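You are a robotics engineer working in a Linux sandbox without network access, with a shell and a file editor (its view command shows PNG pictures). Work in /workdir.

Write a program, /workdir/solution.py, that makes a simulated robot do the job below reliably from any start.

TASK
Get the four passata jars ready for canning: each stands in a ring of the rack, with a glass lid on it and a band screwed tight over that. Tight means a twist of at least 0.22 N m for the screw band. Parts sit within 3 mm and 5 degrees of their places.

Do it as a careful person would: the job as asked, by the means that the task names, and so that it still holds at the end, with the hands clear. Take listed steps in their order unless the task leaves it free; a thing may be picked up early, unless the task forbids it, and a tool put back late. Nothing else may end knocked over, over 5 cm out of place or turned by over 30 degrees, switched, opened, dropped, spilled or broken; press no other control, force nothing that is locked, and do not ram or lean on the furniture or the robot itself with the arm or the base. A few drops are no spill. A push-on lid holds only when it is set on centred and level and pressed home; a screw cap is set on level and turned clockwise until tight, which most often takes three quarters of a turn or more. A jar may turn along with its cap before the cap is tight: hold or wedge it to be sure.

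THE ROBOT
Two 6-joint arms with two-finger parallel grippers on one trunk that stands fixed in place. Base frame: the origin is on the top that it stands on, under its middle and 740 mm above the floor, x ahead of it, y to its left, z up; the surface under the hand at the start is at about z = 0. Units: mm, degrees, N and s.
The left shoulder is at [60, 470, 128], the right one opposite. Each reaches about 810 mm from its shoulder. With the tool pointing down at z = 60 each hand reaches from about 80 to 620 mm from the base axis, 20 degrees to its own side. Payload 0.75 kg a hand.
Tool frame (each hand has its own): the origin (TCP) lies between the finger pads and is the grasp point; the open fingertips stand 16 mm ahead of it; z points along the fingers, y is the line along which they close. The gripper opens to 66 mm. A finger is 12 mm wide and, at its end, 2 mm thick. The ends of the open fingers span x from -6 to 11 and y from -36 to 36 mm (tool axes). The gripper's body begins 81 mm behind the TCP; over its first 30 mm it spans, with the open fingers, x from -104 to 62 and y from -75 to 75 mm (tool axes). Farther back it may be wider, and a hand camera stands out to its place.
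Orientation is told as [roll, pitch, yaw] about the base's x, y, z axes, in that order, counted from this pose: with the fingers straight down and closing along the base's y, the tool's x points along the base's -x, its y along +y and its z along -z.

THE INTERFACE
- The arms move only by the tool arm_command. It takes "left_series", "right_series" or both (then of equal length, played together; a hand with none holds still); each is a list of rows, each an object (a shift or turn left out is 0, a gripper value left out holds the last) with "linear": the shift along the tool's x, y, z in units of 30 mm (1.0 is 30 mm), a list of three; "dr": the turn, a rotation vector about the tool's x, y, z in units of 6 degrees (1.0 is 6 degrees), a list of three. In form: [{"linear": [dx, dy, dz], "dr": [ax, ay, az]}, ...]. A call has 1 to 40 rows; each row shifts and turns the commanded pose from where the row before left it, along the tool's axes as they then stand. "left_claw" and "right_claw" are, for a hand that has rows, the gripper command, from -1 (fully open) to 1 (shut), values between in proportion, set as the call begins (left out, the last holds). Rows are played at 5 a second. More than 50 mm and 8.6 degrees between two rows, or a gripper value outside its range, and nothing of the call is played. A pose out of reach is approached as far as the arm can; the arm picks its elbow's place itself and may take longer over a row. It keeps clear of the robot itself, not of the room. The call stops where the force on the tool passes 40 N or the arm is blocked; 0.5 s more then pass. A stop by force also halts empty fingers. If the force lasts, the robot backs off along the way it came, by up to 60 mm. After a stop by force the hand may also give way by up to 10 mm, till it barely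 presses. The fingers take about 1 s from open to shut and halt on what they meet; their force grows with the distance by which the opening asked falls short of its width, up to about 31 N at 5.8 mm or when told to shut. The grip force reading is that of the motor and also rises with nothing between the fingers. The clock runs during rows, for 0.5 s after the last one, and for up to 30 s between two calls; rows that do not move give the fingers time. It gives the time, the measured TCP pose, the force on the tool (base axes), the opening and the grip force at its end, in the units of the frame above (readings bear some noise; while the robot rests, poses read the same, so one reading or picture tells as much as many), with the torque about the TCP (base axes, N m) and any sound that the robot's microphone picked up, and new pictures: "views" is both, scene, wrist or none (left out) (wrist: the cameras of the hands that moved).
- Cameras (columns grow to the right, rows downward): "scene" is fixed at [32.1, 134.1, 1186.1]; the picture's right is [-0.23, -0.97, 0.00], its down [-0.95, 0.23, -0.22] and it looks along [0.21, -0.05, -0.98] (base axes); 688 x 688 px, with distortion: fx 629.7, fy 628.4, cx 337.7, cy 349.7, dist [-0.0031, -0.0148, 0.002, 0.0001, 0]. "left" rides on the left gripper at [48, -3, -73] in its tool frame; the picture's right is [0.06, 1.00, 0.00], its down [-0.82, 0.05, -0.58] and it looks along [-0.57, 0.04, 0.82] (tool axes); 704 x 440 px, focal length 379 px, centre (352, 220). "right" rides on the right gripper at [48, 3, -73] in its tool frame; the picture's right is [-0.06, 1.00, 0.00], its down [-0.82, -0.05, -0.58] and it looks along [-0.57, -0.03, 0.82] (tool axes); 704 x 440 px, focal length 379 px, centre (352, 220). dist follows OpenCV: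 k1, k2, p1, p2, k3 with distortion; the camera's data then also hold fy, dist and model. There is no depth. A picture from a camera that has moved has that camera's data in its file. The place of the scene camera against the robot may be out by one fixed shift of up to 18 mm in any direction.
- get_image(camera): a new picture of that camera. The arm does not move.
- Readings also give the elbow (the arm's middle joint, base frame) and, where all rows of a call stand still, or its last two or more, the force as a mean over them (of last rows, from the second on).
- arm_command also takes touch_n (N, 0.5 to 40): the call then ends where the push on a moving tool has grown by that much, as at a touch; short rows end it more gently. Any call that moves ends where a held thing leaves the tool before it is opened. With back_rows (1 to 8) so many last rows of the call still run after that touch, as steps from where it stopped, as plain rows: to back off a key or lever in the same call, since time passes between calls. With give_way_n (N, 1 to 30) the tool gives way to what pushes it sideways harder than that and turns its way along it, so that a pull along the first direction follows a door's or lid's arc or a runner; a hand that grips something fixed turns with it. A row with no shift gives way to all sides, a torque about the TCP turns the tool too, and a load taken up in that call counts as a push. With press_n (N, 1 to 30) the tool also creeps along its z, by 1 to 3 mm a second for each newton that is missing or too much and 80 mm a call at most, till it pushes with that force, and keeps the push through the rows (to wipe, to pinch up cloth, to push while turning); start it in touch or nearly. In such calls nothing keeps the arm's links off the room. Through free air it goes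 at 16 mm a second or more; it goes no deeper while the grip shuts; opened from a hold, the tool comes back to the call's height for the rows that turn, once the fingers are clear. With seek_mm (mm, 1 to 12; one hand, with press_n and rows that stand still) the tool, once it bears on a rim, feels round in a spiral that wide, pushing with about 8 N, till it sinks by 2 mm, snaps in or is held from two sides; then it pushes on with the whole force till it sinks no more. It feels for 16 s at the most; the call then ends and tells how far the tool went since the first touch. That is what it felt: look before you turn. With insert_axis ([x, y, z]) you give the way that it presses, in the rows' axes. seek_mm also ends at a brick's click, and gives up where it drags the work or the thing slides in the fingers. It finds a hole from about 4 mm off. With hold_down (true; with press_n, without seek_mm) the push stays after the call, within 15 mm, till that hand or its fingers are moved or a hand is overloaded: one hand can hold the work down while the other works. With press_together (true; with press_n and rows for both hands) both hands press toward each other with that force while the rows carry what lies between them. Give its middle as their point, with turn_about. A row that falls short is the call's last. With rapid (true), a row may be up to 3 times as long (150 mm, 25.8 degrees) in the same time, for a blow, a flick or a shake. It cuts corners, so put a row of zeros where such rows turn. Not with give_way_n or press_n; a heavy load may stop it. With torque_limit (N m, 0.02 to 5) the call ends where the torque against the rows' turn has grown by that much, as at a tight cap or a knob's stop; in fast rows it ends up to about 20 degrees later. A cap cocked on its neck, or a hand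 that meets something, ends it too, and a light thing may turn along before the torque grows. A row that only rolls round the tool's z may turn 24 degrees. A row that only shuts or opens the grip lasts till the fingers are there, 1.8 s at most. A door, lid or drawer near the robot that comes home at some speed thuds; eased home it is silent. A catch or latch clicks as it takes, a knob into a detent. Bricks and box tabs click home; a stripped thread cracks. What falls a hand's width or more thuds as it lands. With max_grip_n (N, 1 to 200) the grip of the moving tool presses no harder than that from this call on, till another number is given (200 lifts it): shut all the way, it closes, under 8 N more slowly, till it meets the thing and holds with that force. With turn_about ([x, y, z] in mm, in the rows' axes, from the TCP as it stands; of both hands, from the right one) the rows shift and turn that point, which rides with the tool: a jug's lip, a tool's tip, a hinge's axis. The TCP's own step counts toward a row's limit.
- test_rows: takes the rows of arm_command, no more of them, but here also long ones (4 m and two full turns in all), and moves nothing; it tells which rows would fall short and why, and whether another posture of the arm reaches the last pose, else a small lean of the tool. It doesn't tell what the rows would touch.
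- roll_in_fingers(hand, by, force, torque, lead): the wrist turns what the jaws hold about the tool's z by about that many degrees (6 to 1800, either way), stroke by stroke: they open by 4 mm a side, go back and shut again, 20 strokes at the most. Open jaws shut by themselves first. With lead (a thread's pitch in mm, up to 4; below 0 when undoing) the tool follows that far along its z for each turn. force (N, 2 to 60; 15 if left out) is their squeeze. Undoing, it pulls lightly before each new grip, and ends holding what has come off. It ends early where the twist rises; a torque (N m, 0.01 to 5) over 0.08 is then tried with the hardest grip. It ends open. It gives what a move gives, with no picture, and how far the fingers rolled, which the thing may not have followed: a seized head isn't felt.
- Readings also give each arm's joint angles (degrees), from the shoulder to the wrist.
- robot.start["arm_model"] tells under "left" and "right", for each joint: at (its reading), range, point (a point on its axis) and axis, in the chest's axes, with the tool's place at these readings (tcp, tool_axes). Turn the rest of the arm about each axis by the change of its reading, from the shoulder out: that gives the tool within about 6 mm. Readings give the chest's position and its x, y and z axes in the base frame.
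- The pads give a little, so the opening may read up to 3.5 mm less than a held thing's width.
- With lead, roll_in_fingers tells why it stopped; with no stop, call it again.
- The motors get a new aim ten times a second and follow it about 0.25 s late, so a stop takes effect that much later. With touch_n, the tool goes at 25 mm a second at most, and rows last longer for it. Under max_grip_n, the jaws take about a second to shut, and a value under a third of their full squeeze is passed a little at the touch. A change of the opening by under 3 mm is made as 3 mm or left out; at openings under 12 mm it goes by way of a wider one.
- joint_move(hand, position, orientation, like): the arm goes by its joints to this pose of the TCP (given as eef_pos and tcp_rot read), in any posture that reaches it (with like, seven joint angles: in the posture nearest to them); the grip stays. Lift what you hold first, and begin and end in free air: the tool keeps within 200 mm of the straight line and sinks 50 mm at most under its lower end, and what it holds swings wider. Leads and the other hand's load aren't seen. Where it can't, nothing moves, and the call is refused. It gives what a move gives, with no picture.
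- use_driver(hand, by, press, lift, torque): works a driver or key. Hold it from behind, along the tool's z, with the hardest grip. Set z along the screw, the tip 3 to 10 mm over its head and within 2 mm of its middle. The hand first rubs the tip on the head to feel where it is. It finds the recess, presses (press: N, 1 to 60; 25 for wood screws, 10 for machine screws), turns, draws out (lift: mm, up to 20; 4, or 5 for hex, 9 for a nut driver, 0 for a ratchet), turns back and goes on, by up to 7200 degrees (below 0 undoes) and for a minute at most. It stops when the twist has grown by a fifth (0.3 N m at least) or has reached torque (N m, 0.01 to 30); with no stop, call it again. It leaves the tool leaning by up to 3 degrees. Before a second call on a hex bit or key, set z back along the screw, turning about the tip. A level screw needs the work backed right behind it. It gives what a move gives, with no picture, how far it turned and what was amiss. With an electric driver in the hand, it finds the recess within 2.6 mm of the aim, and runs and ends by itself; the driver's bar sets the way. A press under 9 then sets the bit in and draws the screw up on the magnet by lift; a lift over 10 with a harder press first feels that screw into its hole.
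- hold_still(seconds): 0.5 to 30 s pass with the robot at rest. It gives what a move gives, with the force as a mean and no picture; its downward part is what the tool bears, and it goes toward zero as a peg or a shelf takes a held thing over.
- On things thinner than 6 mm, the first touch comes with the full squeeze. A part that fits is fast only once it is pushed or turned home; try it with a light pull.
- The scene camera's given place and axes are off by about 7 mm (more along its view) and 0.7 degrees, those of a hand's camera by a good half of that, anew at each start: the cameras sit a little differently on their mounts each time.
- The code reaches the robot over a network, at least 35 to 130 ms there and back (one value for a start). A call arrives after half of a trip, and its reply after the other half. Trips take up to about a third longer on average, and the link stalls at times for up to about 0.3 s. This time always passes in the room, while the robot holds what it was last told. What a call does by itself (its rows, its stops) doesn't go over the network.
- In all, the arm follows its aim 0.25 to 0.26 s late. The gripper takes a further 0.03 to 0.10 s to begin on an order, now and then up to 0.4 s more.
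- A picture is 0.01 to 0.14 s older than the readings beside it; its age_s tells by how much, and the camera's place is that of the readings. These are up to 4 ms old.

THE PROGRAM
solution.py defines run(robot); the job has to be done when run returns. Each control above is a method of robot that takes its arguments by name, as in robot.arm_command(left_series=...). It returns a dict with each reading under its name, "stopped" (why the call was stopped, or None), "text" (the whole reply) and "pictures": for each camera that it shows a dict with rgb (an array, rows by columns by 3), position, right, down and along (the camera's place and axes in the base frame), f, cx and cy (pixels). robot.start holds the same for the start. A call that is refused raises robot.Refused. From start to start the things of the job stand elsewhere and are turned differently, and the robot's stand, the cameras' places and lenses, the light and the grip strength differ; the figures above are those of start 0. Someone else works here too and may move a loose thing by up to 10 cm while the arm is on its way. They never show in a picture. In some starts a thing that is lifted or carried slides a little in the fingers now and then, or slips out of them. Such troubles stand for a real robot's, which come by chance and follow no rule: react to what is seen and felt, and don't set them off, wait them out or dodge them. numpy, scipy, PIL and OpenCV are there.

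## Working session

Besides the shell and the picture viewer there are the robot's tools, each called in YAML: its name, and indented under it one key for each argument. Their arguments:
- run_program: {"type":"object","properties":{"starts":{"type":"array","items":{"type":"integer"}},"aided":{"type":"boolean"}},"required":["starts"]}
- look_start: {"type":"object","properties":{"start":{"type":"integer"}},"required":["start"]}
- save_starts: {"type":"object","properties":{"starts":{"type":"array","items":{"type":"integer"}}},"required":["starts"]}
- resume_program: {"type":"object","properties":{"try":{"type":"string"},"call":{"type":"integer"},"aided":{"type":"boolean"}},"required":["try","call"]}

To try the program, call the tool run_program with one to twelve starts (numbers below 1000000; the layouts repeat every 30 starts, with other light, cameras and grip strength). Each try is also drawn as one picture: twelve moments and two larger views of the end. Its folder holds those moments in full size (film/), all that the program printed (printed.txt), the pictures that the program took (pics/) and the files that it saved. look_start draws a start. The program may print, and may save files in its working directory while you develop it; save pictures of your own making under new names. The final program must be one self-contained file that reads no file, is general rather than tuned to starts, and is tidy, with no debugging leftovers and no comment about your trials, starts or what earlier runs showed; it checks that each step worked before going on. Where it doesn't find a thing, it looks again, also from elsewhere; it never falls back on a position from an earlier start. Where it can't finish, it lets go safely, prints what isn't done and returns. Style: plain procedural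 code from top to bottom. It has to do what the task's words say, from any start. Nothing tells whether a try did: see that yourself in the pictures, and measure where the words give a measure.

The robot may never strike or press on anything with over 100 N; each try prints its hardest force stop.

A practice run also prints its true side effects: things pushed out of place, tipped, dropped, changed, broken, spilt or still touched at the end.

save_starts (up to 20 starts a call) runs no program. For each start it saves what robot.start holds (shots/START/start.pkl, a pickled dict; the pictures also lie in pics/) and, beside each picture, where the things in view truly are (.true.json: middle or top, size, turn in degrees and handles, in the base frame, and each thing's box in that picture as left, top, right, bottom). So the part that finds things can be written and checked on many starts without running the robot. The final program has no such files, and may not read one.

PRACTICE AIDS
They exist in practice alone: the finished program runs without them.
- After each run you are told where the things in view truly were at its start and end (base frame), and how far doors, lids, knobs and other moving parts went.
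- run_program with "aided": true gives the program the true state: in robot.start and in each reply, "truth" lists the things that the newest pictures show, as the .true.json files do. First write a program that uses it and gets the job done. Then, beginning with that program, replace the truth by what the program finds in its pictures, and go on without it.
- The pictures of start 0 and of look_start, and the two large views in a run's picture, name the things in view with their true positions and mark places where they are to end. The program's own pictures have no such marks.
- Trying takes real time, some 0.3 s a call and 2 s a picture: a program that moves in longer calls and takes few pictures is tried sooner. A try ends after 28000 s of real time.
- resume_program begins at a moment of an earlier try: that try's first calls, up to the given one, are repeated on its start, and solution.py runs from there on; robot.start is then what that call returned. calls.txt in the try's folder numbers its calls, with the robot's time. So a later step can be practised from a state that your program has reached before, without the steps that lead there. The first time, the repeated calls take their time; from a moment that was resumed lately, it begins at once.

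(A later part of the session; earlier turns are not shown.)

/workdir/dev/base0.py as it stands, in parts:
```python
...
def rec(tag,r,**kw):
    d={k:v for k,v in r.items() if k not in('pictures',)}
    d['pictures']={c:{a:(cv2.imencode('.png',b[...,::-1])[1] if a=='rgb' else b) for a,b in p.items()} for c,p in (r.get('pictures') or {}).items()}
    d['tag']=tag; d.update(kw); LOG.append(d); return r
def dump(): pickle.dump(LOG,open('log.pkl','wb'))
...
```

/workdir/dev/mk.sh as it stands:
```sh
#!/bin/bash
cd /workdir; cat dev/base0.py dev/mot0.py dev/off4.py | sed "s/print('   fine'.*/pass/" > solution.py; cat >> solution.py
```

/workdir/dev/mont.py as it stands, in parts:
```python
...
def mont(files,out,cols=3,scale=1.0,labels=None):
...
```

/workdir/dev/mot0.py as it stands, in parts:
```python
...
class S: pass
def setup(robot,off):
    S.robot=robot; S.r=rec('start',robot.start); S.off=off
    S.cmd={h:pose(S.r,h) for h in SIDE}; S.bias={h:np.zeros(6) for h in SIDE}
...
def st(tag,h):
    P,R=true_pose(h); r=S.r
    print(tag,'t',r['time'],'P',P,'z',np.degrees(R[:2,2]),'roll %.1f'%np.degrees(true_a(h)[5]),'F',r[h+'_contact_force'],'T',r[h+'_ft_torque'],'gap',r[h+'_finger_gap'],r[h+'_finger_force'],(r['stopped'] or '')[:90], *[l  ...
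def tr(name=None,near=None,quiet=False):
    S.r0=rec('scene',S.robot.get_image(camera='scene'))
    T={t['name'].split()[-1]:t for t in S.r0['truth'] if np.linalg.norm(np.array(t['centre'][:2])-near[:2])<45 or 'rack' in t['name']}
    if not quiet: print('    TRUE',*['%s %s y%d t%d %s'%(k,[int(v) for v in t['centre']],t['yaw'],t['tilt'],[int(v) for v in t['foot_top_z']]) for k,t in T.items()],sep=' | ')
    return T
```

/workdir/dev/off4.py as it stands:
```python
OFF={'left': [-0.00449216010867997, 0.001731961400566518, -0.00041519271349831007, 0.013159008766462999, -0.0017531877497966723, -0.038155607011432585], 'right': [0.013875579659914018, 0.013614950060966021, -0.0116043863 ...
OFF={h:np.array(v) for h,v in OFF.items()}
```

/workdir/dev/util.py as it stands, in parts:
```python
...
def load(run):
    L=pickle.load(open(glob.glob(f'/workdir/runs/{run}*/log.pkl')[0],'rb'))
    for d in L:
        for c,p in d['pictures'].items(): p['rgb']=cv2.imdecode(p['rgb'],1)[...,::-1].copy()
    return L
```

```bash
cd /workdir; cat dev/grid.py; cat dev/util.py; cat dev/mont.py; cat dev/off4.py; cat dev/cal4.py; cat solution.py | tail -60
```

```text
from util import *
from scipy.optimize import least_squares
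PITCH=18.; PLATE_R=102.; PLATE_Z=3.
def camR(p):
    R=np.stack([p['right'],p['down'],p['along']],1); u,s,v=np.linalg.svd(R); return u@v
def holes(rgb):
    g=cv2.GaussianBlur(rgb[...,0].astype(np.float32),(0,0),0.7)
    bg=cv2.morphologyEx(g,cv2.MORPH_CLOSE,cv2.getStructuringElement(cv2.MORPH_RECT,(31,31)))
    m=((g<0.6*bg)&(bg>70)).astype(np.uint8)
    cs,_=cv2.findContours(m,cv2.RETR_LIST,cv2.CHAIN_APPROX_NONE)
    out=[]
    for c in cs:
        if len(c)<10: continue
        a=cv2.contourArea(c)
        if a<10 or a>900: continue
        (x,y),(w,h),t=cv2.fitEllipse(c)
        if min(w,h)<0.35*max(w,h) or abs(a/(np.pi*w*h/4)-1)>0.06: continue
        x0,y0,bw,bh=cv2.boundingRect(c)
        if x0<3 or y0<3 or x0+bw>g.shape[1]-3 or y0+bh>g.shape[0]-3: continue
        M=cv2.moments(c); out.append((M['m10']/M['m00'],M['m01']/M['m00'],a))
    return np.array(out).reshape(-1,3)
def rack_pose(p,C,R,centre,yaw):
    """returns camera pose in the rack frame"""
    H=holes(p['rgb']); K=np.array([[p['f'],0,p['cx']],[0,p['f'],p['cy']],[0,0,1]])
    n=np.c_[(H[:,0]-p['cx'])/p['f'],(H[:,1]-p['cy'])/p['f'],np.ones(len(H))]
    Rz=Rot.from_euler('z',yaw,degrees=True).as_matrix()
    C=Rz.T@(C-[centre[0],centre[1],0]); R=Rz.T@R
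    def back(C,R):
        ray=n@R.T; return (C+ray*((PLATE_Z-C[2])/ray[:,2])[:,None])[:,:2]
    P=back(C,R); near=np.linalg.norm(P,axis=1)<130
    best=None
    idx=np.where(near)[0]
    if len(idx)<12: return None
    mid=np.median(P[idx],0)
    for s in idx[np.argsort(np.linalg.norm(P[idx]-mid,axis=1))[:4]]:
        G=(P-P[s])/PITCH
        use=None
        for rad in (1.6,2.4,3.3,4.5,6,12,12):
            I=np.round(G); use=(np.linalg.norm(G-I,axis=1)<(0.27 if rad<2 else .2))&(np.linalg.norm(I,axis=1)<rad)&near
            if use.sum()<4: break
            if use.sum()<9:
                A=np.linalg.lstsq(np.c_[P[use],np.ones(use.sum())],I[use],rcond=None)[0]
                if abs(np.linalg.det(A[:2])*PITCH**2-1)>.5: break
                G=np.c_[P,np.ones(len(P))]@A
            else:
                Hm,_=cv2.findHomography(P[use],I[use]); 
                if Hm is None: break
                G=cv2.perspectiveTransform(P[None],Hm)[0]
        I=np.round(G); use=(np.linalg.norm(G-I,axis=1)<0.08)&near
        if best is None or use.sum()>best[0].sum(): best=(use,I,s)
    use,I,s=best
    if use.sum()<12: return None
    I=I[use]; uv=H[use,:2]
    Hm,_=cv2.findHomography(I,uv)
    g=p['rgb'].astype(np.float32); g=g[...,0]-0.6*g[...,2]
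    th=np.linspace(0,2*np.pi,90,endpoint=False); circ=np.c_[np.cos(th),np.sin(th)]
    sc=[]
    o=np.round(-P[s]/PITCH)
    for i in np.arange(-2.5,3)+o[0]:
        for j in np.arange(-2.5,3)+o[1]:
            bad=(np.linalg.norm(I-[i,j],axis=1)>5.0).sum()
            a=cv2.perspectiveTransform((circ*(PLATE_R-4)/PITCH+[i,j])[None],Hm).astype('f4');b=cv2.perspectiveTransform((circ*(PLATE_R+4)/PITCH+[i,j])[None],Hm).astype('f4')
            va=cv2.remap(g,a,None,1,borderValue=np.nan);vb=cv2.remap(g,b,None,1,borderValue=np.nan)
            sc.append((np.nansum(np.clip((va-vb)/40,-1,1))-5*bad,i,j))
    sc.sort(reverse=True); _,i,j=sc[0]
    X=np.c_[(I-[i,j])*PITCH,np.full(len(I),PLATE_Z)]
    rv,tv=cv2.Rodrigues(R.T)[0],(-R.T@C).reshape(3,1)
    for it in range(3):
        ok,rv,tv=cv2.solvePnP(X,uv,K,None,rv,tv,True)
        e=np.linalg.norm(cv2.projectPoints(X,rv,tv,K,None)[0][:,0]-uv,axis=1)
        k=e<max(0.5,2.5*np.median(e)); X=X[k];uv=uv[k]
    Rc=cv2.Rodrigues(rv)[0].T
    return dict(C=-Rc@tv[:,0],R=Rc,X=X,uv=uv,rms=np.sqrt((e[k]**2).mean()),margin=sc[0][0]-sc[1][0],Rz=Rz)
if __name__=='__main__':
    L=[d for d in load('003') if 'left' in d['pictures']]
    out=[]
    for d in L[1:]:
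        p=d['pictures']['left']; R=camR(p)
        g=rack_pose(p,p['position'],R,[361,135],-2)
        Cw=g['Rz']@g['C']+[361,135,0]; Rw=g['Rz']@g['R']
        tp,tR=pose(d,'left')
        dR=Rw@R.T
        print(len(g['X']),'%.2f %.0f'%(g['rms'],g['margin']),'dC',Cw-p['position'],'drot',Rot.from_matrix(dR).as_rotvec(degrees=True),'dTCP',Cw+dR@(tp-p['position'])-tp,'cam in tool',tR.T@(p['position']-tp),d['left_joint angles'])
        out.append((g,p))
    pickle.dump(out,open('/tmp/g.pkl','wb'))
    ok,K,dist,_,_=cv2.calibrateCamera([(g['X']*[1,1,0]).astype('f4') for g,p in out],[g['uv'].astype('f4') for g,p in out],(704,440),np.array([[379.3,0,352],[0,379.3,220],[0,0,1]]),np.zeros(5),flags=cv2.CALIB_USE_INTRINSIC_GUESS|cv2.CALIB_FIX_K3|cv2.CALIB_FIX_K2|cv2.CALIB_ZERO_TANGENT_DIST)
    print(ok,K,dist*1000)
import numpy as np, pickle, cv2, json, glob, sys
sys.path.insert(0,'/workdir/dev')
from base0 import *
from mont import mont
def load(run):
    L=pickle.load(open(glob.glob(f'/workdir/runs/{run}*/log.pkl')[0],'rb'))
    for d in L:
        for c,p in d['pictures'].items(): p['rgb']=cv2.imdecode(p['rgb'],1)[...,::-1].copy()
    return L
import sys,cv2,numpy as np
def mont(files,out,cols=3,scale=1.0,labels=None):
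    ims=[cv2.imread(f) if isinstance(f,str) else f for f in files]
    ims=[cv2.resize(i,None,fx=scale,fy=scale,interpolation=cv2.INTER_AREA if scale<1 else cv2.INTER_CUBIC) for i in ims]
    h=max(i.shape[0] for i in ims); w=max(i.shape[1] for i in ims)
    rows=(len(ims)+cols-1)//cols
    M=np.zeros((rows*h,cols*w,3),np.uint8)
    for k,i in enumerate(ims):
        i=i.copy()
        lab=labels[k] if labels else (files[k][-32:] if isinstance(files[k],str) else str(k))
        cv2.putText(i,str(lab),(4,14),0,0.45,(0,0,0),3);cv2.putText(i,str(lab),(4,14),0,0.45,(0,255,255),1)
        M[k//cols*h:k//cols*h+i.shape[0],k%cols*w:k%cols*w+i.shape[1]]=i
    cv2.imwrite(out,M)
if __name__=='__main__':
    mont(sys.argv[4:],sys.argv[1],int(sys.argv[2]),float(sys.argv[3]))
OFF={'left': [-0.00449216010867997, 0.001731961400566518, -0.00041519271349831007, 0.013159008766462999, -0.0017531877497966723, -0.038155607011432585], 'right': [0.013875579659914018, 0.013614950060966021, -0.011604386378460807, -0.05944354066496707, 0.017059883464534655, 0.03731443644522132]}
OFF={h:np.array(v) for h,v in OFF.items()}
from cal2 import *
names=['bx','by','bz','tx','ty','l1','l2','g0','g1','g2','g3','g4','g5','c1','c2','c3','c4']
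def fk2(h,a,e):
    s=SIDE[h]; S=np.array([60.,-470*s,128])+e[:3]
    R1=Rot.from_rotvec([e[3],e[4],0],degrees=True).as_matrix()@rz(a[0]); R2=R1@ry(a[1]); E=S+R2@(UP*(1+e[5]/300)); R3=R2@ry(a[2]-np.pi/2); W=E+R3@[FORE+e[6],0,0]
    R4=R3@rx(a[3]); R5=R4@ry(a[4]); R6=R5@rx(a[5]); P=W+R6[:,0]*HAND
    return P,R6@TOOL
def fit(G,fr):
    free=[names.index(n) for n in fr]
    mC=np.mean([d['tR'].T@(d['Cr']-d['tp']) for d in G],0); mR=Rot.from_matrix([d['tR'].T@d['Rr'] for d in G]).mean().as_matrix()
    am=np.mean([d['a'] for d in G],0); tm=np.mean([d['tau'] for d in G],0)
    def res(y):
        x=y[:15]; e=np.zeros(len(names)); e[free]=y[15:]
        out=[]
        for d in G:
            a=d['a']+np.radians(x[:6])+e[7:13]/100*(d['a']-am)+np.radians(np.r_[0,e[13:17],0])*(d['tau']-tm)
            P,R=fk2(d['h'],a,e)
            C=P+R@(mC+x[6:9]); Rc=R@Rot.from_rotvec(x[9:12],degrees=True).as_matrix()@mR
            Rz=rz(np.radians(d['rack'][2]+x[12])); Cw=Rz@d['C']+[*(d['rack'][:2]+x[13:15]),3]; Rw=Rz@d['R']
            out.append(np.r_[C-Cw,np.degrees(rv(Rc@Rw.T))*3])
        return np.r_[np.ravel(out),x[:6]*.02,x[6:9]*.02,x[9:12]*.3,e*.02,x[12]*1,x[13:15]*1]
    s=least_squares(res,np.zeros(15+len(free))); r=s.fun[:6*len(G)].reshape(-1,6)
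    return s.x,r
for fr in (['bx','by','bz'],['bx','by','bz','tx','ty'],['g0','g1','g2','g3','g4','g5'],['bx','by','bz','c1','c2','c3','c4']):
    print('free',fr)
    for g in groups:
        G=[d for d in D if (d['run'],d['h'])==g]
        x,r=fit(G,fr)
        print(g[0][9:],g[1][0],'rms %.2f %.2f'%(np.sqrt((r[:,:3]**2).mean()),np.sqrt((r[:,3:]**2).mean())/3),'o',x[:6],'m',x[6:9],'rk',x[12:13],x[15:])
    S.cmd[h]=(P,R)
    if S.r['stopped']:
        a=read_a(h); S.cmd[h]=fk(h,a-SAG*grav(h,a)); S.bias[h][:]=0
    return S.r
def aim(h,a): return a-S.off[h]-SAG*grav(h,a)-S.bias[h]
def go(h,P,zd=DOWN,roll=None,speed=30.,tag='go',**kw):
    a0=true_a(h); P0,Ra=fk(h,a0); P=np.array(P,float); zd=np.array(zd,float)/np.linalg.norm(zd)
    if roll is None: roll=a0[5]
    a1=ik5(h,P,zd,roll); Sx=np.array([60.,-470*SIDE[h]])
    pol=lambda p:np.array([np.arctan2(*(p[:2]-Sx)[::-1]),np.linalg.norm(p[:2]-Sx),p[2]])
    u0,u1=pol(P0),pol(P)
    L=np.linalg.norm((u1-u0)*[max(u0[1],u1[1]),1,1]); ang=np.degrees(abs(a1[5]-a0[5]-(a1[0]-a0[0]))+np.arccos(np.clip(Ra[:,2]@zd,-1,1)))
    n=int(np.ceil(1.5*max(L/speed,ang/7.,.5)))
    A=[];prev=a0;dirn=np.zeros(6)
    for i in range(1,n+1):
        t=i/n; t=t*t*(3-2*t); u=u0+(u1-u0)*t; z=Ra[:,2]*(1-t)+zd*t; z/=np.linalg.norm(z)
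        a=ik5(h,[Sx[0]+u[1]*np.cos(u[0]),Sx[1]+u[1]*np.sin(u[0]),u[2]],z,a0[5]+(roll-a0[5])*t)
        dirn=np.where(abs(a-prev)>1e-4,np.clip((a-prev)/5e-4,-1,1),dirn); prev=a
        A.append(aim(h,a)+FRIC*dirn)
    A+=[A[-1]]*2+[aim(h,a1)]
    r=send(h,A,tag,**kw)
    S.target=a1
    return r
def fine(h,P,zd=DOWN,roll=None,tol=.7,n=4,**kw):
    for i in range(n):
        go(h,P,zd,roll,**kw); roll=S.target[5]
        e=true_a(h)-S.target; err=true_pose(h)[0]-P
        pass
        S.bias[h]+=e*.7
        if np.linalg.norm(err)<tol: break
def still(h,n=2,tag='still',**kw):
    S.r=rec(tag,S.robot.arm_command(**{h+'_series':[Z]*n},**kw),hand=h); return S.r
def claw(h,gap,n=5,**kw): return still(h,n,'claw',**{h+'_claw':float(np.clip(1-gap/33,-1,1))},**kw)
def st(tag,h):
    P,R=true_pose(h); r=S.r
    print(tag,'t',r['time'],'P',P,'z',np.degrees(R[:2,2]),'roll %.1f'%np.degrees(true_a(h)[5]),'F',r[h+'_contact_force'],'T',r[h+'_ft_torque'],'gap',r[h+'_finger_gap'],r[h+'_finger_force'],(r['stopped'] or '')[:90], *[l for l in r['text'].split('\n') if not l.startswith(('left_','right_','time','chest','left joints','right joints'))])
def tr(name=None,near=None,quiet=False):
    S.r0=rec('scene',S.robot.get_image(camera='scene'))
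    T={t['name'].split()[-1]:t for t in S.r0['truth'] if np.linalg.norm(np.array(t['centre'][:2])-near[:2])<45 or 'rack' in t['name']}
    if not quiet: print('    TRUE',*['%s %s y%d t%d %s'%(k,[int(v) for v in t['centre']],t['yaw'],t['tilt'],[int(v) for v in t['foot_top_z']]) for k,t in T.items()],sep=' | ')
    return T
OFF={'left': [-0.00449216010867997, 0.001731961400566518, -0.00041519271349831007, 0.013159008766462999, -0.0017531877497966723, -0.038155607011432585], 'right': [0.013875579659914018, 0.013614950060966021, -0.011604386378460807, -0.05944354066496707, 0.017059883464534655, 0.03731443644522132]}
OFF={h:np.array(v) for h,v in OFF.items()}
def run(robot):
  try:
    setup(robot,OFF)
    P=np.array([360.,-110,200])
    go('right',P,roll=0); 
    d=np.array([.62,-.78,0]); zd=d*np.cos(np.radians(35))+DOWN*np.sin(np.radians(35))
    go('left',[300,250,250],roll=0)
    go('left',P-d*230+[0,0,60],zd=zd,roll=0)
    a=true_a('left'); 
    best=min(np.radians(np.arange(-170,170,2.)),key=lambda r:fk('left',np.r_[a[:5],r])[1][2,0])
    go('left',P-d*230+[0,0,60],zd=zd,roll=best)
    for r in range(-165,166,22):
        go('right',P,roll=np.radians(r))
        still('left',1,'hull',views='wrist')
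    go('right',[330,-480,200],roll=0)
    still('left',1,'empty',views='wrist')
  finally: dump()
```

View /workdir/start0/pics/000_scene.png

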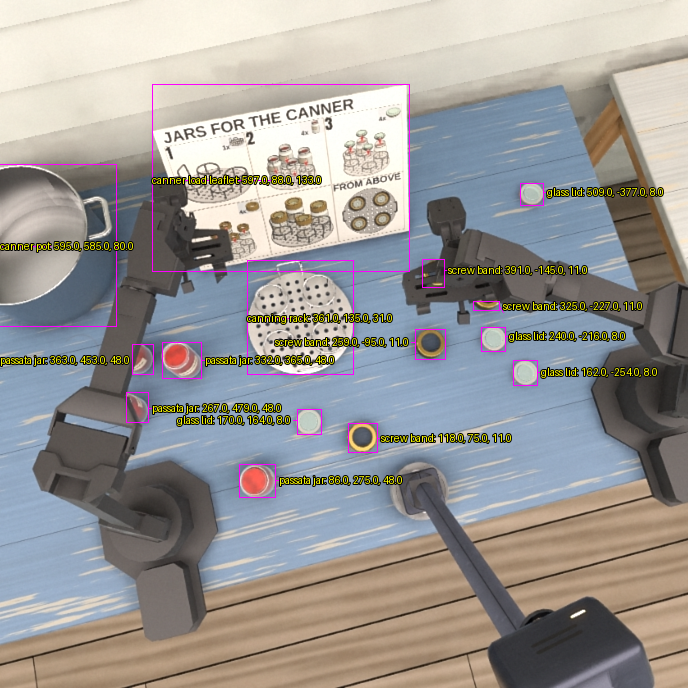

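```bash
cd /workdir; ls runs/010_start4 runs/010_start4/* | head -60; cat shots/4/pics/*scene.true.json | head -c 2500; ls shots/4 shots/4/pics
```

```text
runs/010_start4/calls.txt
runs/010_start4/film.png
runs/010_start4/log.pkl
runs/010_start4/printed.txt
runs/010_start4/solution.py

runs/010_start4:
calls.txt
film
film.png
log.pkl
pics
printed.txt
solution.py

runs/010_start4/film:
00_0s.png
01_0s.png
02_7s.png
03_7s.png
04_7s.png
05_12s.png
06_12s.png
07_24s.png
08_24s.png
09_24s.png
10_24s.png
11_24s.png

runs/010_start4/pics:
000_left.json
000_left.png
000_right.json
000_right.png
000_scene.json
000_scene.png
009_left.json
009_left.png
{"time_s": 0.0, "things": [{"name": "canning rack", "centre": [302.0, 39.0, 31.0], "size": [212.0, 204.0, 63.0], "yaw": -88.0, "tilt": 0, "foot_top_z": [0.0, 63.0], "box": [268, 313, 362, 414]}, {"name": "passata jar", "centre": [140.0, 165.0, 48.0], "size": [56.0, 56.0, 95.0], "yaw": -96.0, "tilt": 0, "foot_top_z": [0.0, 95.0], "box": [314, 418, 347, 472]}, {"name": "glass lid", "centre": [138.0, -328.0, 8.0], "size": [46.0, 46.0, 16.0], "yaw": 132.0, "tilt": 0, "foot_top_z": [0.0, 16.0], "box": [478, 292, 501, 310]}, {"name": "passata jar", "centre": [335.0, 334.0, 48.0], "size": [56.0, 56.0, 95.0], "yaw": -24.0, "tilt": 0, "foot_top_z": [0.0, 95.0], "box": [163, 419, 200, 473]}, {"name": "glass lid", "centre": [114.0, -143.0, 8.0], "size": [46.0, 46.0, 16.0], "yaw": -160.0, "tilt": 0, "foot_top_z": [0.0, 16.0], "box": [433, 351, 457, 371]}, {"name": "passata jar", "centre": [403.0, 219.0, 48.0], "size": [56.0, 56.0, 95.0], "yaw": -144.0, "tilt": 0, "foot_top_z": [0.0, 95.0], "box": [184, 359, 204, 410]}, {"name": "glass lid", "centre": [206.0, -228.0, 8.0], "size": [46.0, 46.0, 16.0], "yaw": -97.0, "tilt": 0, "foot_top_z": [0.0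, 16.0], "box": [421, 303, 445, 322]}, {"name": "passata jar", "centre": [203.0, 329.0, 48.0], "size": [56.0, 56.0, 95.0], "yaw": -12.0, "tilt": 0, "foot_top_z": [0.0, 95.0], "box": [250, 470, 255, 506]}, {"name": "glass lid", "centre": [465.0, -312.0, 8.0], "size": [46.0, 46.0, 16.0], "yaw": 35.0, "tilt": 0, "foot_top_z": [0.0, 16.0], "box": [349, 224, 371, 241]}, {"name": "screw band", "centre": [245.0, -138.0, 11.0], "size": [53.0, 53.0, 21.0], "yaw": -63.0, "tilt": 0, "foot_top_z": [0.0, 21.0], "box": [375, 315, 403, 342]}, {"name": "screw band", "centre": [382.0, -166.0, 11.0], "size": [53.0, 53.0, 21.0], "yaw": -4.0, "tilt": 0, "foot_top_z": [0.0, 21.0], "box": [332, 275, 358, 301]}, {"name": "screw band", "centre": [323.0, -256.0, 11.0], "size": [53.0, 53.0, 21.0], "yaw": 78.0, "tilt": 0, "foot_top_z": [0.0, 21.0], "box": [382, 264, 409, 290]}, {"name": "screw band", "centre": [395.0, -409.0, 11.0], "size": [53.0, 53.0, 21.0], "yaw": -116.0, "tilt": 0, "foot_top_z": [0.0, 21.0], "box": [400, 211, 426, 235]}, {"name": "canner load leaflet", "centre": [608.0, 36.0, 133.0], "size": [420.0, 193.0, 265.0], "yaw": -95.0, "tilt": 0, "foot_top_z": [0.0, 265.0], "box": [67, 131, 304, 375]}]}shots/4:
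pics
start.pkl

shots/4/pics:
000_left.json
000_left.png
000_left.true.json
000_right.json
000_right.png
000_right.true.json
000_scene.json
000_scene.png
000_scene.true.json
```

```bash
cd /workdir; cat > dev/lay.py <<'E'
import json,glob,numpy as np
def things(s):
    T={}
    for f in glob.glob(f'/workdir/shots/{s}/pics/*.true.json'):
        for t in json.load(open(f))['things']: T[(t['name'],tuple(t['centre']))]=t
    return list(T.values())
if __name__=='__main__':
  SL,SR=np.array([60,470]),np.array([60,-470])
  for s in range(30):
    T=things(s); rk=[t for t in T if 'rack' in t['name']][0]
    c=np.array(rk['centre'][:2]); y=np.radians(rk['yaw']); R=np.array([[np.cos(y),-np.sin(y)],[np.sin(y),np.cos(y)]])
    rings=[c+R@[a,b] for a in(-46,46) for b in (-46,46)]
    rings.sort(key=lambda p:-p[1])
    d=lambda p:'%3d/%3d'%(np.linalg.norm(p-SL),np.linalg.norm(p-SR))
    cnt={k:[np.array(t['centre'][:2]) for t in T if k in t['name']] for k in('jar','lid','band')}
    print(s,c.astype(int),int(rk['yaw']),'rings',*[d(p) for p in rings],'|',*['%s%d:%s'%(k[0],len(v),''.join('B' if max(np.linalg.norm(p-SL),np.linalg.norm(p-SR))<565 else 'X' if min(np.linalg.norm(p-SL),np.linalg.norm(p-SR))>565 else 'L' if p[1]>0 else 'R' for p in v)) for k,v in cnt.items()],'minmax',int(min(min(np.linalg.norm(p-SL),np.linalg.norm(p-SR)) for v in cnt.values() for p in v)),int(max(min(np.linalg.norm(p-SL),np.linalg.norm(p-SR)) for v in cnt.values() for p in v)))
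E
python3 dev/lay.py; cat runs/009_start4/solution.py | tail -40; cat runs/006_start4/solution.py | tail -45
```

```text
0 [361 135] 178 rings 385/701 453/737 456/615 515/655 | j4:LLLL l4:LRRR b4:BRRR minmax 196 463
1 [332 124] -96 rings 375/684 443/712 445/595 505/627 | j4:LLLL l3:LRR b4:RRRR minmax 188 490
2 [353 -89] -78 rings 601/545 575/479 688/490 665/415 | j4:LLLB l4:RRRR b4:RRRR minmax 214 468
3 [369 139] -92 rings 387/707 457/744 457/622 517/663 | j4:LLLL l4:RLRR b4:RRRR minmax 198 550
4 [302  39] -88 rings 478/625 432/586 556/547 517/501 | j4:LLLL l4:RRRR b4:RRRR minmax 162 442
5 [320 -65] -90 rings 533/499 576/545 619/417 656/471 | j4:LLLL l4:RRRR b4:RRRR minmax 181 481
6 [355  12] -79 rings 522/630 485/571 605/565 573/500 | j4:LLLL l4:RBRR b4:RRRR minmax 206 442
7 [295  73] -97 rings 396/625 457/649 474/535 525/563 | j4:LLLL l4:RRRB b4:RRRR minmax 171 484
8 [332  29] -83 rings 499/632 457/582 579/561 544/504 | j4:LLLL l4:RLRR b4:RRRX minmax 199 575
9 [208 -76] 80 rings 504/460 547/475 590/369 627/387 | j4:LLLL l4:RRRR b4:RRRR minmax 136 505
10 [345  39] -92 rings 452/606 509/645 531/521 580/566 | j3:LLL l4:RRRR b4:RRRR minmax 149 504
11 [335 141] -83 rings 419/733 365/688 492/657 446/607 | j3:LLL l4:RBRR b4:RRRR minmax 167 552
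12 [258  79] 178 rings 376/616 424/642 460/526 501/556 | j4:LLLL l4:RRRR b4:RRRR minmax 177 458
13 [369 155] 84 rings 376/726 452/756 439/638 506/672 | j4:LLLL l4:BRRR b4:LRRR minmax 190 534
14 [326 168] 10 rings 392/754 339/708 465/680 422/627 | j4:LLLL l4:BRRR b4:RRRR minmax 183 551
15 [214  23] -6 rings 412/555 454/571 498/463 534/483 | j4:LLLL l4:LRRR b4:RLLR minmax 161 539
16 [341  22] -179 rings 517/629 465/586 592/554 548/503 | j4:LLLL l4:RBRR b4:RRRR minmax 155 473
17 [323 -15] -3 rings 488/549 540/587 570/464 615/509 | j4:LLLL l4:RRRR b4:RRRR minmax 192 497
18 [364  23] -98 rings 475/605 541/640 547/519 605/558 | j4:LLLL l4:RRRR b4:RRRR minmax 175 471
19 [388  79] 90 rings 508/702 445/658 575/626 520/576 | j4:LLLL l4:LRBR b4:RRRR minmax 137 507
20 [224 114] 86 rings 330/644 378/661 414/553 454/573 | j4:LLLL l3:RRR b4:BXRX minmax 149 586
21 [336  34] -100 rings 451/606 517/633 523/517 581/548 | j4:LLBL l4:RRRR b4:RRRR minmax 228 489
22 [352 -47] -83 rings 571/578 534/521 654/514 621/449 | j4:LLLL l4:RRRR b4:RRRR minmax 172 450
23 [279 149] -99 rings 323/695 392/711 395/604 453/622 | j4:LLLL l4:RRRR b4:RRRR minmax 206 548
24 [349  59] 174 rings 437/630 502/663 510/543 567/581 | j4:LLLL l4:RRBR b4:BRRR minmax 161 470
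25 [321  32] -178 rings 495/628 447/586 572/551 531/503 | j4:LLLL l4:BRRR b4:RRRR minmax 170 541
26 [361  71] 89 rings 435/641 496/681 511/557 564/603 | j4:LLLL l3:RRR b4:RRRR minmax 205 461
27 [333  84] -90 rings 408/641 466/679 488/556 537/599 | j4:LLLL l4:RBRR b4:RRRR minmax 196 511
28 [367 148] 177 rings 379/716 451/750 447/630 509/668 | j4:LLLL l4:RRBR b4:RRBR minmax 191 549
29 [284 120] -90 rings 352/660 406/690 434/572 479/607 | j4:LLLL l4:BRRR b4:RRRB minmax 145 550
        A.append(aim(h,a)+FRIC*dirn)
    A+=[A[-1]]*2+[aim(h,a1)]
    r=send(h,A,tag,**kw)
    S.target=a1
    return r
def fine(h,P,zd=DOWN,roll=None,tol=.7,n=4,**kw):
    for i in range(n):
        go(h,P,zd,roll,**kw); roll=S.target[5]
        e=true_a(h)-S.target; err=true_pose(h)[0]-P
        pass
        S.bias[h]+=e*.7
        if np.linalg.norm(err)<tol: break
def still(h,n=2,tag='still',**kw):
    S.r=rec(tag,S.robot.arm_command(**{h+'_series':[Z]*n},**kw),hand=h); return S.r
def claw(h,gap,n=5,**kw): return still(h,n,'claw',**{h+'_claw':float(np.clip(1-gap/33,-1,1))},**kw)
def st(tag,h):
    P,R=true_pose(h); r=S.r
    print(tag,'t',r['time'],'P',P,'z',np.degrees(R[:2,2]),'roll %.1f'%np.degrees(true_a(h)[5]),'F',r[h+'_contact_force'],'T',r[h+'_ft_torque'],'gap',r[h+'_finger_gap'],r[h+'_finger_force'],(r['stopped'] or '')[:90], *[l for l in r['text'].split('\n') if not l.startswith(('left_','right_','time','chest','left joints','right joints'))])
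def tr(name=None,near=None,quiet=False):
    S.r0=rec('scene',S.robot.get_image(camera='scene'))
    T={t['name'].split()[-1]:t for t in S.r0['truth'] if np.linalg.norm(np.array(t['centre'][:2])-near[:2])<45 or 'rack' in t['name']}
    if not quiet: print('    TRUE',*['%s %s y%d t%d %s'%(k,[int(v) for v in t['centre']],t['yaw'],t['tilt'],[int(v) for v in t['foot_top_z']]) for k,t in T.items()],sep=' | ')
    return T
OFF={'left': [-0.00449216010867997, 0.001731961400566518, -0.00041519271349831007, 0.013159008766462999, -0.0017531877497966723, -0.038155607011432585], 'right': [0.013875579659914018, 0.013614950060966021, -0.011604386378460807, -0.05944354066496707, 0.017059883464534655, 0.03731443644522132]}
OFF={h:np.array(v) for h,v in OFF.items()}
def run(robot):
  try:
    setup(robot,OFF); h='right'
    ring=np.array([258.,2,0])
    def regrip():
        claw(h,66,6); st('open',h); P=true_pose(h)[0]
        T=tr(near=ring); c=np.array(T['band']['centre'])
        go(h,P+[0,0,30],speed=10)
        fine(h,[c[0]-2,c[1]-2.3,135],roll=np.radians(-150),n=3); fine(h,[c[0]-2,c[1]-2.3,106],speed=8,n=2)
        claw(h,0,7); st('grip',h); tr(near=ring)
    regrip()
    for f in (10,10,10,10,10,10,20,20,25,25):
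        S.r=rec('turn',robot.arm_command(right_series=[Z]*4+[{'dr':[0,0,.5]}]*10,press_n=f)); st('turn %d'%f,h); tr(near=ring)
    still(h,1,'pic',views='wrist')
  finally: dump()
    P,R=true_pose(h); r=S.r
    print(tag,'t',r['time'],'P',P,'z',np.degrees(R[:2,2]),'roll %.1f'%np.degrees(true_a(h)[5]),'F',r[h+'_contact_force'],'T',r[h+'_ft_torque'],'gap',r[h+'_finger_gap'],r[h+'_finger_force'],r['stopped'] or '', *[l for l in r['text'].split('\n') if not l.startswith(('left_','right_','time','chest','left joints','right joints'))])
def tr(name=None,near=None):
    S.r0=rec('scene',S.robot.get_image(camera='scene'))
    for t in S.r0['truth']:
        if near is not None and np.linalg.norm(np.array(t['centre'][:2])-near[:2])<45: print('   TRUE',{k:v for k,v in t.items() if k!='box'})
OFF={'left': [-0.00449216010867997, 0.001731961400566518, -0.00041519271349831007, 0.013159008766462999, -0.0017531877497966723, -0.038155607011432585], 'right': [0.013875579659914018, 0.013614950060966021, -0.011604386378460807, -0.05944354066496707, 0.017059883464534655, 0.03731443644522132]}
OFF={h:np.array(v) for h,v in OFF.items()}
def run(robot):
  try:
    setup(robot,OFF)
    h='left'
    J=np.array([140.,165,0])
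    go(h,[200,250,230],roll=0)
    fine(h,J+[0,0,135],roll=0)
    go(h,J+[0,0,95],speed=12)
    claw(h,0,8)
    go(h,J+[0,0,160],speed=12)
    ring=np.array([302,39,0])+rz(np.radians(2))@[-46,-46,0]
    fine(h,ring+[0,0,150],speed=20)
    go(h,ring+[0,0,92],speed=5,touch_n=8); st('set',h)
    claw(h,66,7)
    go(h,ring+[0,0,150],speed=15); tr(near=ring)
    go(h,[300,400,230])
    h='right'
    O=np.array([206.,-228,0])
    go(h,O+[0,0,130],roll=0)
    fine(h,O+[0,0,45]); fine(h,O+[0,0,19],speed=8,n=2); st('down',h)
    claw(h,0,8,views='wrist'); st('shut',h); tr(near=O)
    go(h,O+[0,0,150],speed=15); tr(near=O)
    fine(h,ring+[0,0,135],speed=20); still(h,1,'pic',views='wrist'); st('over',h); tr(near=ring)
    go(h,ring+[0,0,100],speed=4,touch_n=6); st('set',h); still(h,3,'pic',views='wrist'); st('set',h);tr(near=ring)
    claw(h,66,7,views='wrist'); st('open',h)
    go(h,ring+[0,0,150],speed=15,views='wrist'); tr(near=ring)
    O=np.array([245.,-138,0])
    go(h,O+[0,0,150],roll=0)
    fine(h,O+[0,0,50]); fine(h,O+[0,0,20],speed=8,n=2); st('down',h)
    claw(h,0,8,views='wrist'); st('shut',h); tr(near=O)
    go(h,O+[0,0,160],speed=15); tr(near=O)
    fine(h,ring+[0,0,145],speed=20,roll=np.radians(-150)); still(h,1,'pic',views='wrist'); st('over',h); tr(near=ring)
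    go(h,ring+[0,0,100],speed=4,touch_n=6); st('set',h); still(h,3,'pic',views='wrist'); st('set',h);tr(near=ring)
    for i in range(10):
        S.r=rec('turn',robot.arm_command(right_series=[{'dr':[0,0,1]}]*5,press_n=6)); st('turn',h); tr(near=ring)
    still(h,1,'pic',views='wrist')
  finally: dump()
```

```bash
cd /workdir; for r in 007 008 009 010; do echo == $r; sed -n '/^def run/,$p' runs/${r}_start4/solution.py; head -c 600 runs/${r}_start4/calls.txt; echo; tail -3 runs/${r}_start4/calls.txt | cut -c1-200; done; cut -c1-220 runs/009_start4/printed.txt
```

```text
== 007
def run(robot):
  try:
    setup(robot,OFF); h='right'
    ring=np.array([257.,-8,0])
    for z in (140,135,135):
        T=tr(near=ring); P=true_pose(h)[0]
        d=np.array(T['lid']['centre'])-T['band']['centre']
        fine(h,[P[0]+d[0],P[1]+d[1],z],tol=.5); st('over',h)
    T=tr(near=ring); P=true_pose(h)[0]
    for z in (128,124,120,116,112):
        go(h,[P[0],P[1],z],speed=4); st('down',h); tr(near=ring)
    still(h,1,'pic',views='wrist')
    for i in range(10):
        S.r=rec('turn',robot.arm_command(right_series=[{'dr':[0,0,1]}]*5,press_n=3)); st('turn',h); tr(near=ring)
    still(h,1,'pic',views='wrist')
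  finally: dump()
1 3.8 s arm_command
2 6.6 s arm_command
3 8.0 s arm_command
4 9.4 s arm_command
5 10.8 s arm_command
6 13.2 s arm_command
7 15.7 s arm_command
8 18.7 s arm_command
9 23.3 s arm_command
10 24.8 s arm_command
11 26.2 s arm_command
12 27.6 s arm_command
13 31.5 s arm_command
14 33.9 s arm_command
15 36.1 s arm_command
16 36.2 s get_image
17 43.0 s arm_command
18 47.0 s arm_command
19 49.2 s arm_command
20 50.6 s arm_command
21 52.0 s arm_command
22 53.4 s arm_command
23 55.5 s arm_command
24 56.9 s arm_command
25 59.3 s arm_command
26 59.4 s get_image
27 63.4 s arm_command
28 63.5 s get_image
29 
102 158.0 s arm_command
103 158.1 s get_image
104 158.9 s arm_command
== 008
def run(robot):
  try:
    setup(robot,OFF); h='right'
    ring=np.array([256.,-6,0])
    def regrip():
        claw(h,66,6); P=true_pose(h)[0]
        T=tr(near=ring); c=np.array(T['band']['centre'])
        go(h,P+[0,0,25],speed=10)
        fine(h,[c[0]-2,c[1]-2.3,135],roll=np.radians(-150),n=2); fine(h,[c[0]-2,c[1]-2.3,109],speed=8,n=2)
        claw(h,0,7); st('grip',h); tr(near=ring)
    regrip()
    for f in (8,8,8,8,15,15,25,25,30,30):
        S.r=rec('turn',robot.arm_command(right_series=[Z]*4+[{'dr':[0,0,.5]}]*10,press_n=f)); st('turn %d'%f,h); tr(near=ring)
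    still(h,1,'pic',views='wrist')
  finally: dump()
1 3.8 s arm_command
2 6.6 s arm_command
3 8.0 s arm_command
4 9.4 s arm_command
5 10.8 s arm_command
6 13.2 s arm_command
7 15.7 s arm_command
8 18.7 s arm_command
9 23.3 s arm_command
10 24.8 s arm_command
11 26.2 s arm_command
12 27.6 s arm_command
13 31.5 s arm_command
14 33.9 s arm_command
15 36.1 s arm_command
16 36.2 s get_image
17 43.0 s arm_command
18 47.0 s arm_command
19 49.2 s arm_command
20 50.6 s arm_command
21 52.0 s arm_command
22 53.4 s arm_command
23 55.5 s arm_command
24 56.9 s arm_command
25 59.3 s arm_command
26 59.4 s get_image
27 63.4 s arm_command
28 63.5 s get_image
29 
133 220.5 s arm_command
134 220.6 s get_image
135 221.4 s arm_command
== 009
def run(robot):
  try:
    setup(robot,OFF); h='right'
    ring=np.array([258.,2,0])
    def regrip():
        claw(h,66,6); st('open',h); P=true_pose(h)[0]
        T=tr(near=ring); c=np.array(T['band']['centre'])
        go(h,P+[0,0,30],speed=10)
        fine(h,[c[0]-2,c[1]-2.3,135],roll=np.radians(-150),n=3); fine(h,[c[0]-2,c[1]-2.3,106],speed=8,n=2)
        claw(h,0,7); st('grip',h); tr(near=ring)
    regrip()
    for f in (10,10,10,10,10,10,20,20,25,25):
        S.r=rec('turn',robot.arm_command(right_series=[Z]*4+[{'dr':[0,0,.5]}]*10,press_n=f)); st('turn %d'%f,h); tr(near=ring)
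    still(h,1,'pic',views='wrist')
  finally: dump()
1 3.8 s arm_command
2 6.6 s arm_command
3 8.0 s arm_command
4 9.4 s arm_command
5 10.8 s arm_command
6 13.2 s arm_command
7 15.7 s arm_command
8 18.7 s arm_command
9 23.3 s arm_command
10 24.8 s arm_command
11 26.2 s arm_command
12 27.6 s arm_command
13 31.5 s arm_command
14 33.9 s arm_command
15 36.1 s arm_command
16 36.2 s get_image
17 43.0 s arm_command
18 47.0 s arm_command
19 49.2 s arm_command
20 50.6 s arm_command
21 52.0 s arm_command
22 53.4 s arm_command
23 55.5 s arm_command
24 56.9 s arm_command
25 59.3 s arm_command
26 59.4 s get_image
27 63.4 s arm_command
28 63.5 s get_image
29 
165 285.0 s arm_command
166 285.1 s get_image
167 285.9 s arm_command
== 010
def run(robot):
  try:
    setup(robot,OFF)
    P=np.array([360.,-110,170])
    go('right',P,roll=0); 
    d=np.array([.62,-.78,0]); zd=d*np.cos(np.radians(35))+DOWN*np.sin(np.radians(35))
    go('left',[300,250,250],roll=0)
    go('left',P-d*230+[0,0,100],zd=zd,roll=0)
    a=true_a('left'); 
    best=min(np.radians(np.arange(-170,170,2.)),key=lambda r:fk('left',np.r_[a[:5],r])[1][2,0])
    go('left',P-d*230+[0,0,100],zd=zd,roll=best)
    for r in range(-165,166,22):
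        go('right',P,roll=np.radians(r))
        S.r=rec('hull',robot.get_image(camera='left'))
    go('right',[330,-400,200],roll=0)
    S.r=rec('empty',robot.get_image(camera='left'))
  finally: dump()
1 3.7 s arm_command
2 6.9 s arm_command
3 12.1 s arm_command
4 15.7 s arm_command
5 24.1 s arm_command
6 24.2 s get_image

4 15.7 s arm_command
5 24.1 s arm_command
6 24.2 s get_image
open t 223.4 P [253.58  -3.1   65.01] z [0.45 1.05] roll 150.2 F [-0.1, 0.7, 0.5] T [-0.01, 0.07, 0.01] gap 66.0 0.0 
    TRUE | rack [304, 47, 31] y-89 t0 [0, 63] | jar [258, 1, 54] y-173 t0 [6, 101] | lid [258, 2, 102] y-173 t0 [94, 110] | band [258, 1, 99] y-142 t0 [88, 109]
grip t 249.8 P [255.3   -1.24 106.76] z [-0.07 -0.04] roll -150.0 F [-1.1, -1.0, -0.8] T [0.08, 0.02, 0.0] gap 52.0 33.1 
    TRUE | rack [302, 46, 31] y-90 t0 [0, 63] | jar [256, 0, 54] y-147 t0 [6, 101] | lid [255, 1, 102] y-147 t0 [94, 110] | band [256, 0, 99] y-116 t0 [88, 109]
turn 10 t 253.4 P [256.24  -0.26 106.07] z [0.68 1.12] roll -120.4 F [0.1, -2.8, 12.1] T [-0.54, -0.14, 0.11] gap 51.8 32.8 
    TRUE | rack [302, 46, 31] y-90 t0 [0, 63] | jar [257, 1, 54] y-147 t0 [6, 101] | lid [256, 2, 102] y-147 t0 [94, 110] | band [257, 1, 99] y-145 t0 [88, 109]
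turn 10 t 256.9 P [255.95  -0.04 105.7 ] z [0.81 1.05] roll -90.6 F [-0.9, -5.2, 9.7] T [-0.29, -0.06, 0.16] gap 51.8 33.1 
    TRUE | rack [302, 46, 31] y-90 t0 [0, 63] | jar [257, 1, 54] y-175 t0 [6, 101] | lid [256, 2, 102] y-175 t0 [94, 110] | band [257, 1, 98] y-174 t0 [88, 109]
turn 10 t 260.4 P [256.03   0.26 105.57] z [0.79 1.21] roll -60.5 F [-1.9, -5.4, 12.1] T [-0.31, 0.05, 0.19] gap 51.8 32.6 
    TRUE | rack [302, 46, 31] y-90 t0 [0, 63] | jar [257, 1, 54] y156 t0 [6, 101] | lid [257, 2, 102] y156 t0 [94, 110] | band [257, 1, 98] y156 t0 [88, 109]
turn 10 t 263.9 P [255.63   0.26 105.66] z [0.75 1.23] roll -30.6 F [-0.2, -3.9, 10.9] T [-0.2, -0.12, 0.2] gap 51.8 33.2 
    TRUE | rack [302, 46, 31] y-90 t0 [0, 63] | jar [256, 1, 54] y126 t0 [6, 101] | lid [257, 2, 102] y126 t0 [94, 110] | band [256, 2, 99] y126 t0 [88, 109]
turn 10 t 267.4 P [256.32   0.55 105.66] z [0.78 1.26] roll -0.8 F [-1.3, -5.0, 11.1] T [-0.17, -0.27, 0.19] gap 51.8 31.8 
    TRUE | rack [302, 46, 31] y-90 t0 [0, 63] | jar [257, 2, 54] y96 t0 [6, 101] | lid [258, 2, 102] y96 t0 [94, 110] | band [257, 2, 99] y96 t0 [88, 109]
turn 10 t 270.9 P [257.33   0.15 105.58] z [0.84 1.12] roll 29.2 F [-0.9, -2.7, 11.0] T [-0.44, -0.28, 0.18] gap 51.8 31.7 
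    TRUE | rack [302, 46, 31] y-90 t0 [0, 63] | jar [257, 1, 54] y67 t1 [6, 102] | lid [259, 1, 102] y66 t1 [94, 111] | band [258, 1, 99] y66 t1 [88, 110]
turn 20 t 274.4 P [256.06   1.42 104.24] z [1.22 2.23] roll 58.9 F [-1.2, -6.5, 21.0] T [-0.67, -0.13, 0.24] gap 51.8 32.7 
    TRUE | rack [303, 47, 31] y-90 t0 [0, 63] | jar [257, 3, 53] y38 t0 [6, 101] | lid [257, 2, 102] y37 t0 [94, 110] | band [257, 3, 98] y37 t0 [88, 109]
turn 20 t 277.9 P [256.75   1.3  103.73] z [1.19 2.17] roll 89.1 F [-2.4, -8.9, 20.2] T [-0.51, 0.17, 0.25] gap 52.0 32.6 
    TRUE | rack [303, 47, 31] y-90 t0 [0, 63] | jar [257, 3, 53] y8 t0 [6, 101] | lid [258, 2, 102] y7 t0 [94, 110] | band [257, 3, 98] y7 t0 [88, 109]
turn 25 t 281.4 P [255.67   4.28  91.89] z [0.94 2.69] roll 119.1 F [-1.0, -5.9, 25.0] T [-0.8, 0.53, 0.22] gap 51.5 31.4 
    TRUE | rack [303, 49, 31] y-90 t0 [0, 63] | jar [257, 5, 54] y-18 t0 [6, 101] | lid [257, 4, 102] y-19 t0 [94, 110] | band [257, 5, 98] y-19 t0 [88, 109]
turn 25 t 285.0 P [256.34   5.01  91.09] z [1.19 3.05] roll 149.2 F [-2.2, -7.9, 26.4] T [-0.42, 0.35, 0.24] gap 51.5 31.7 
    TRUE | rack [303, 49, 31] y-90 t0 [0, 63] | jar [257, 5, 53] y-49 t0 [6, 101] | lid [256, 4, 102] y-49 t0 [94, 110] | band [257, 5, 98] y-49 t0 [88, 109]
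```

```bash
cd /workdir; grep -n -E "^[0-9]+ (249.8|253.4|256.9|260.4|263.9)" runs/009_start4/calls.txt; ls runs/003_start0/pics | head -30; python3 - <<'E'
import cv2,glob
f=sorted(glob.glob('/workdir/runs/003_start0/pics/*left.png'))
import sys; sys.path.insert(0,'/workdir/dev')
from mont import mont
mont(f[1:5],'/workdir/view/a.png',2,1.3)
E
```

```text
145:145 249.8 s arm_command
147:147 253.4 s arm_command
149:149 256.9 s arm_command
151:151 260.4 s arm_command
153:153 263.9 s arm_command
000_left.json
000_left.png
000_right.json
000_right.png
000_scene.json
000_scene.png
047_left.json
047_left.png
047_scene.json
047_scene.png
053_left.json
053_left.png
056_left.json
056_left.png
058_left.json
058_left.png
061_left.json
061_left.png
063_left.json
063_left.png
065_left.json
065_left.png
068_left.json
068_left.png
070_left.json
070_left.png
```

View /workdir/view/a.png

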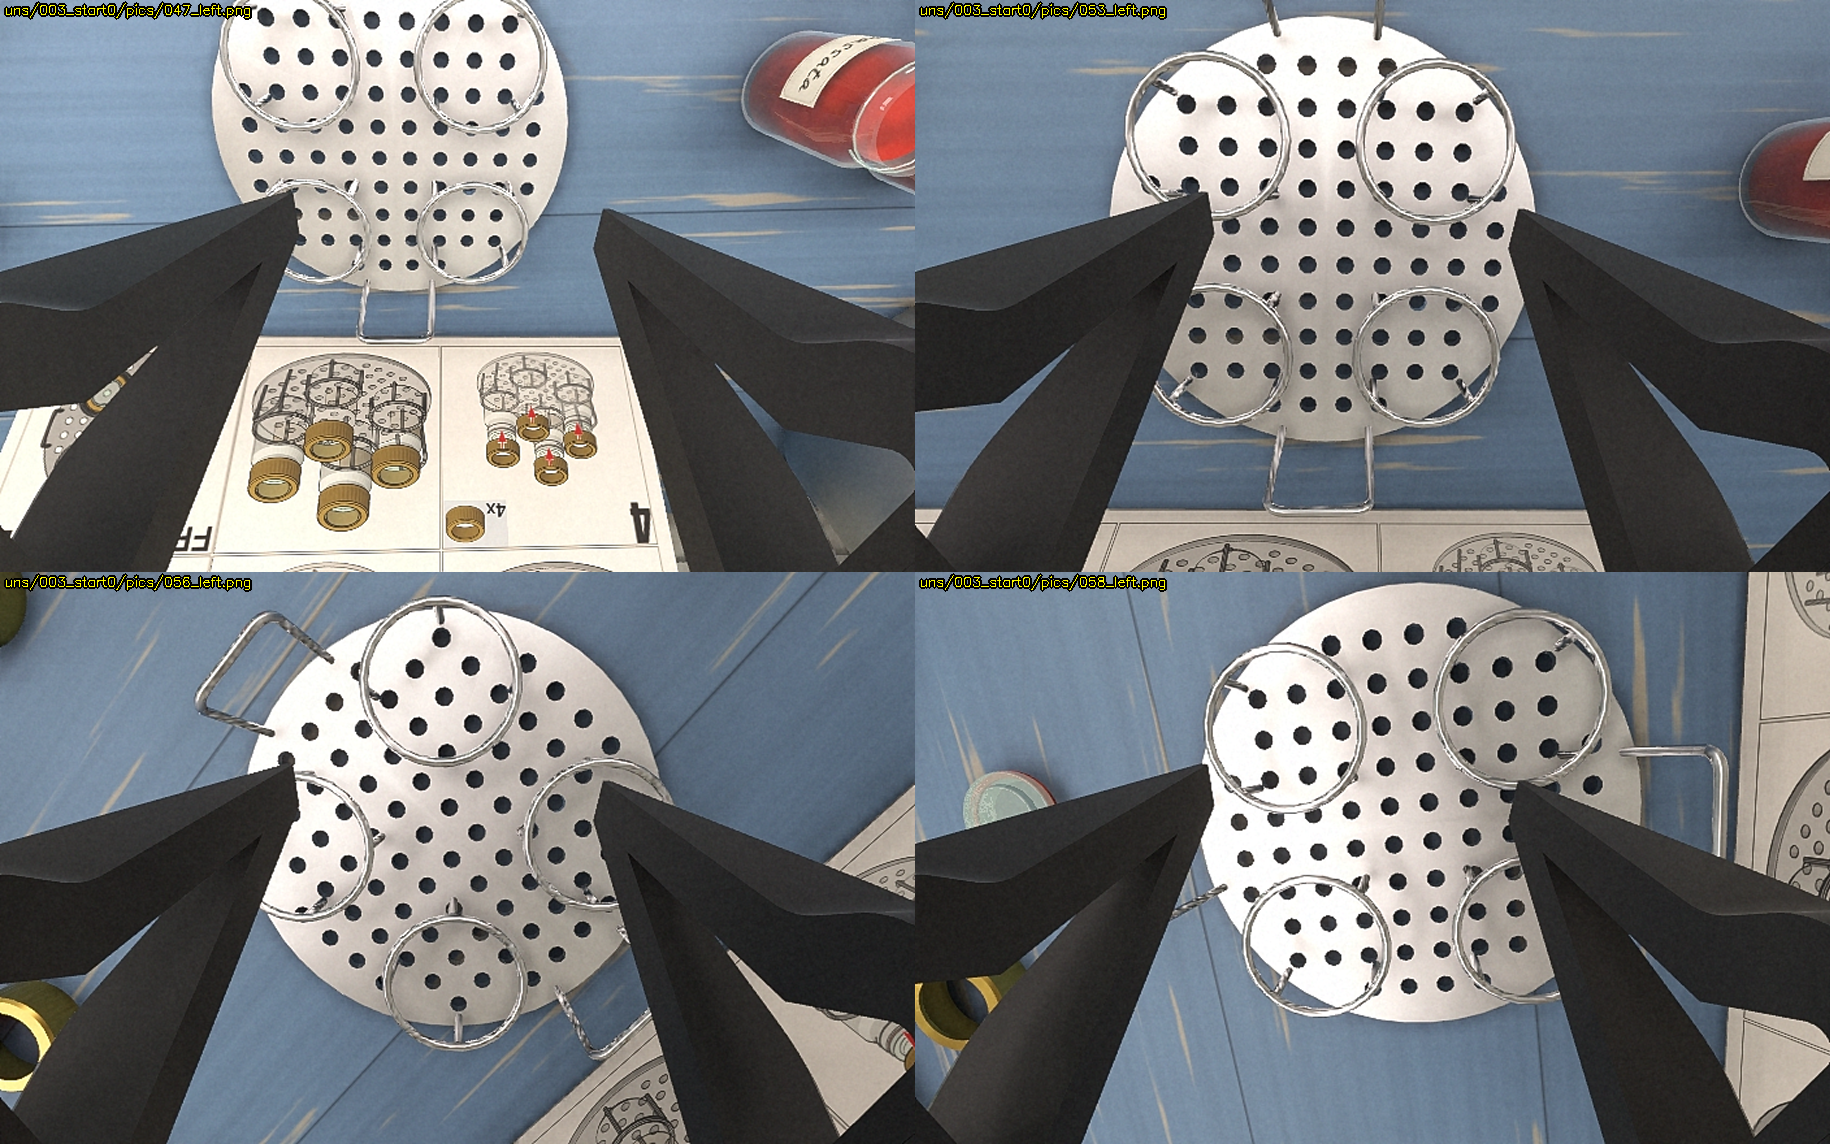

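```bash
cd /workdir; dev/mk.sh <<'E'
def run(robot):
  try:
    setup(robot,OFF); h='right'
    ring=np.array([257.,1,0])
    def cmd(tag,rows,**kw):
        S.r=rec(tag,robot.arm_command(right_series=rows,**kw)); st(tag,h); tr(near=ring)
    cmd('relief',[{'linear':[0,0,-4/30]}]*2+[Z]*2)
    for k in range(3):
        cmd('tilt',[{'dr':[.5,0,0]}]*1+[Z]*2,turn_about=[0,0,95])
    for k in range(3):
        cmd('turn',[{'dr':[0,0,.33]}]*5+[Z]*2)
    cmd('tilt',[{'dr':[.5,0,0]}]*1+[Z]*2,turn_about=[0,0,95])
    for k in range(3):
        cmd('turn',[{'dr':[0,0,.33]}]*5+[Z]*2)
    cmd('tilt',[{'dr':[.5,0,0]}]*1+[Z]*2,turn_about=[0,0,95])
    for k in range(3):
        cmd('turn',[{'dr':[0,0,.33]}]*5+[Z]*2)
  finally: dump()
E
```

```text
(no output)
```

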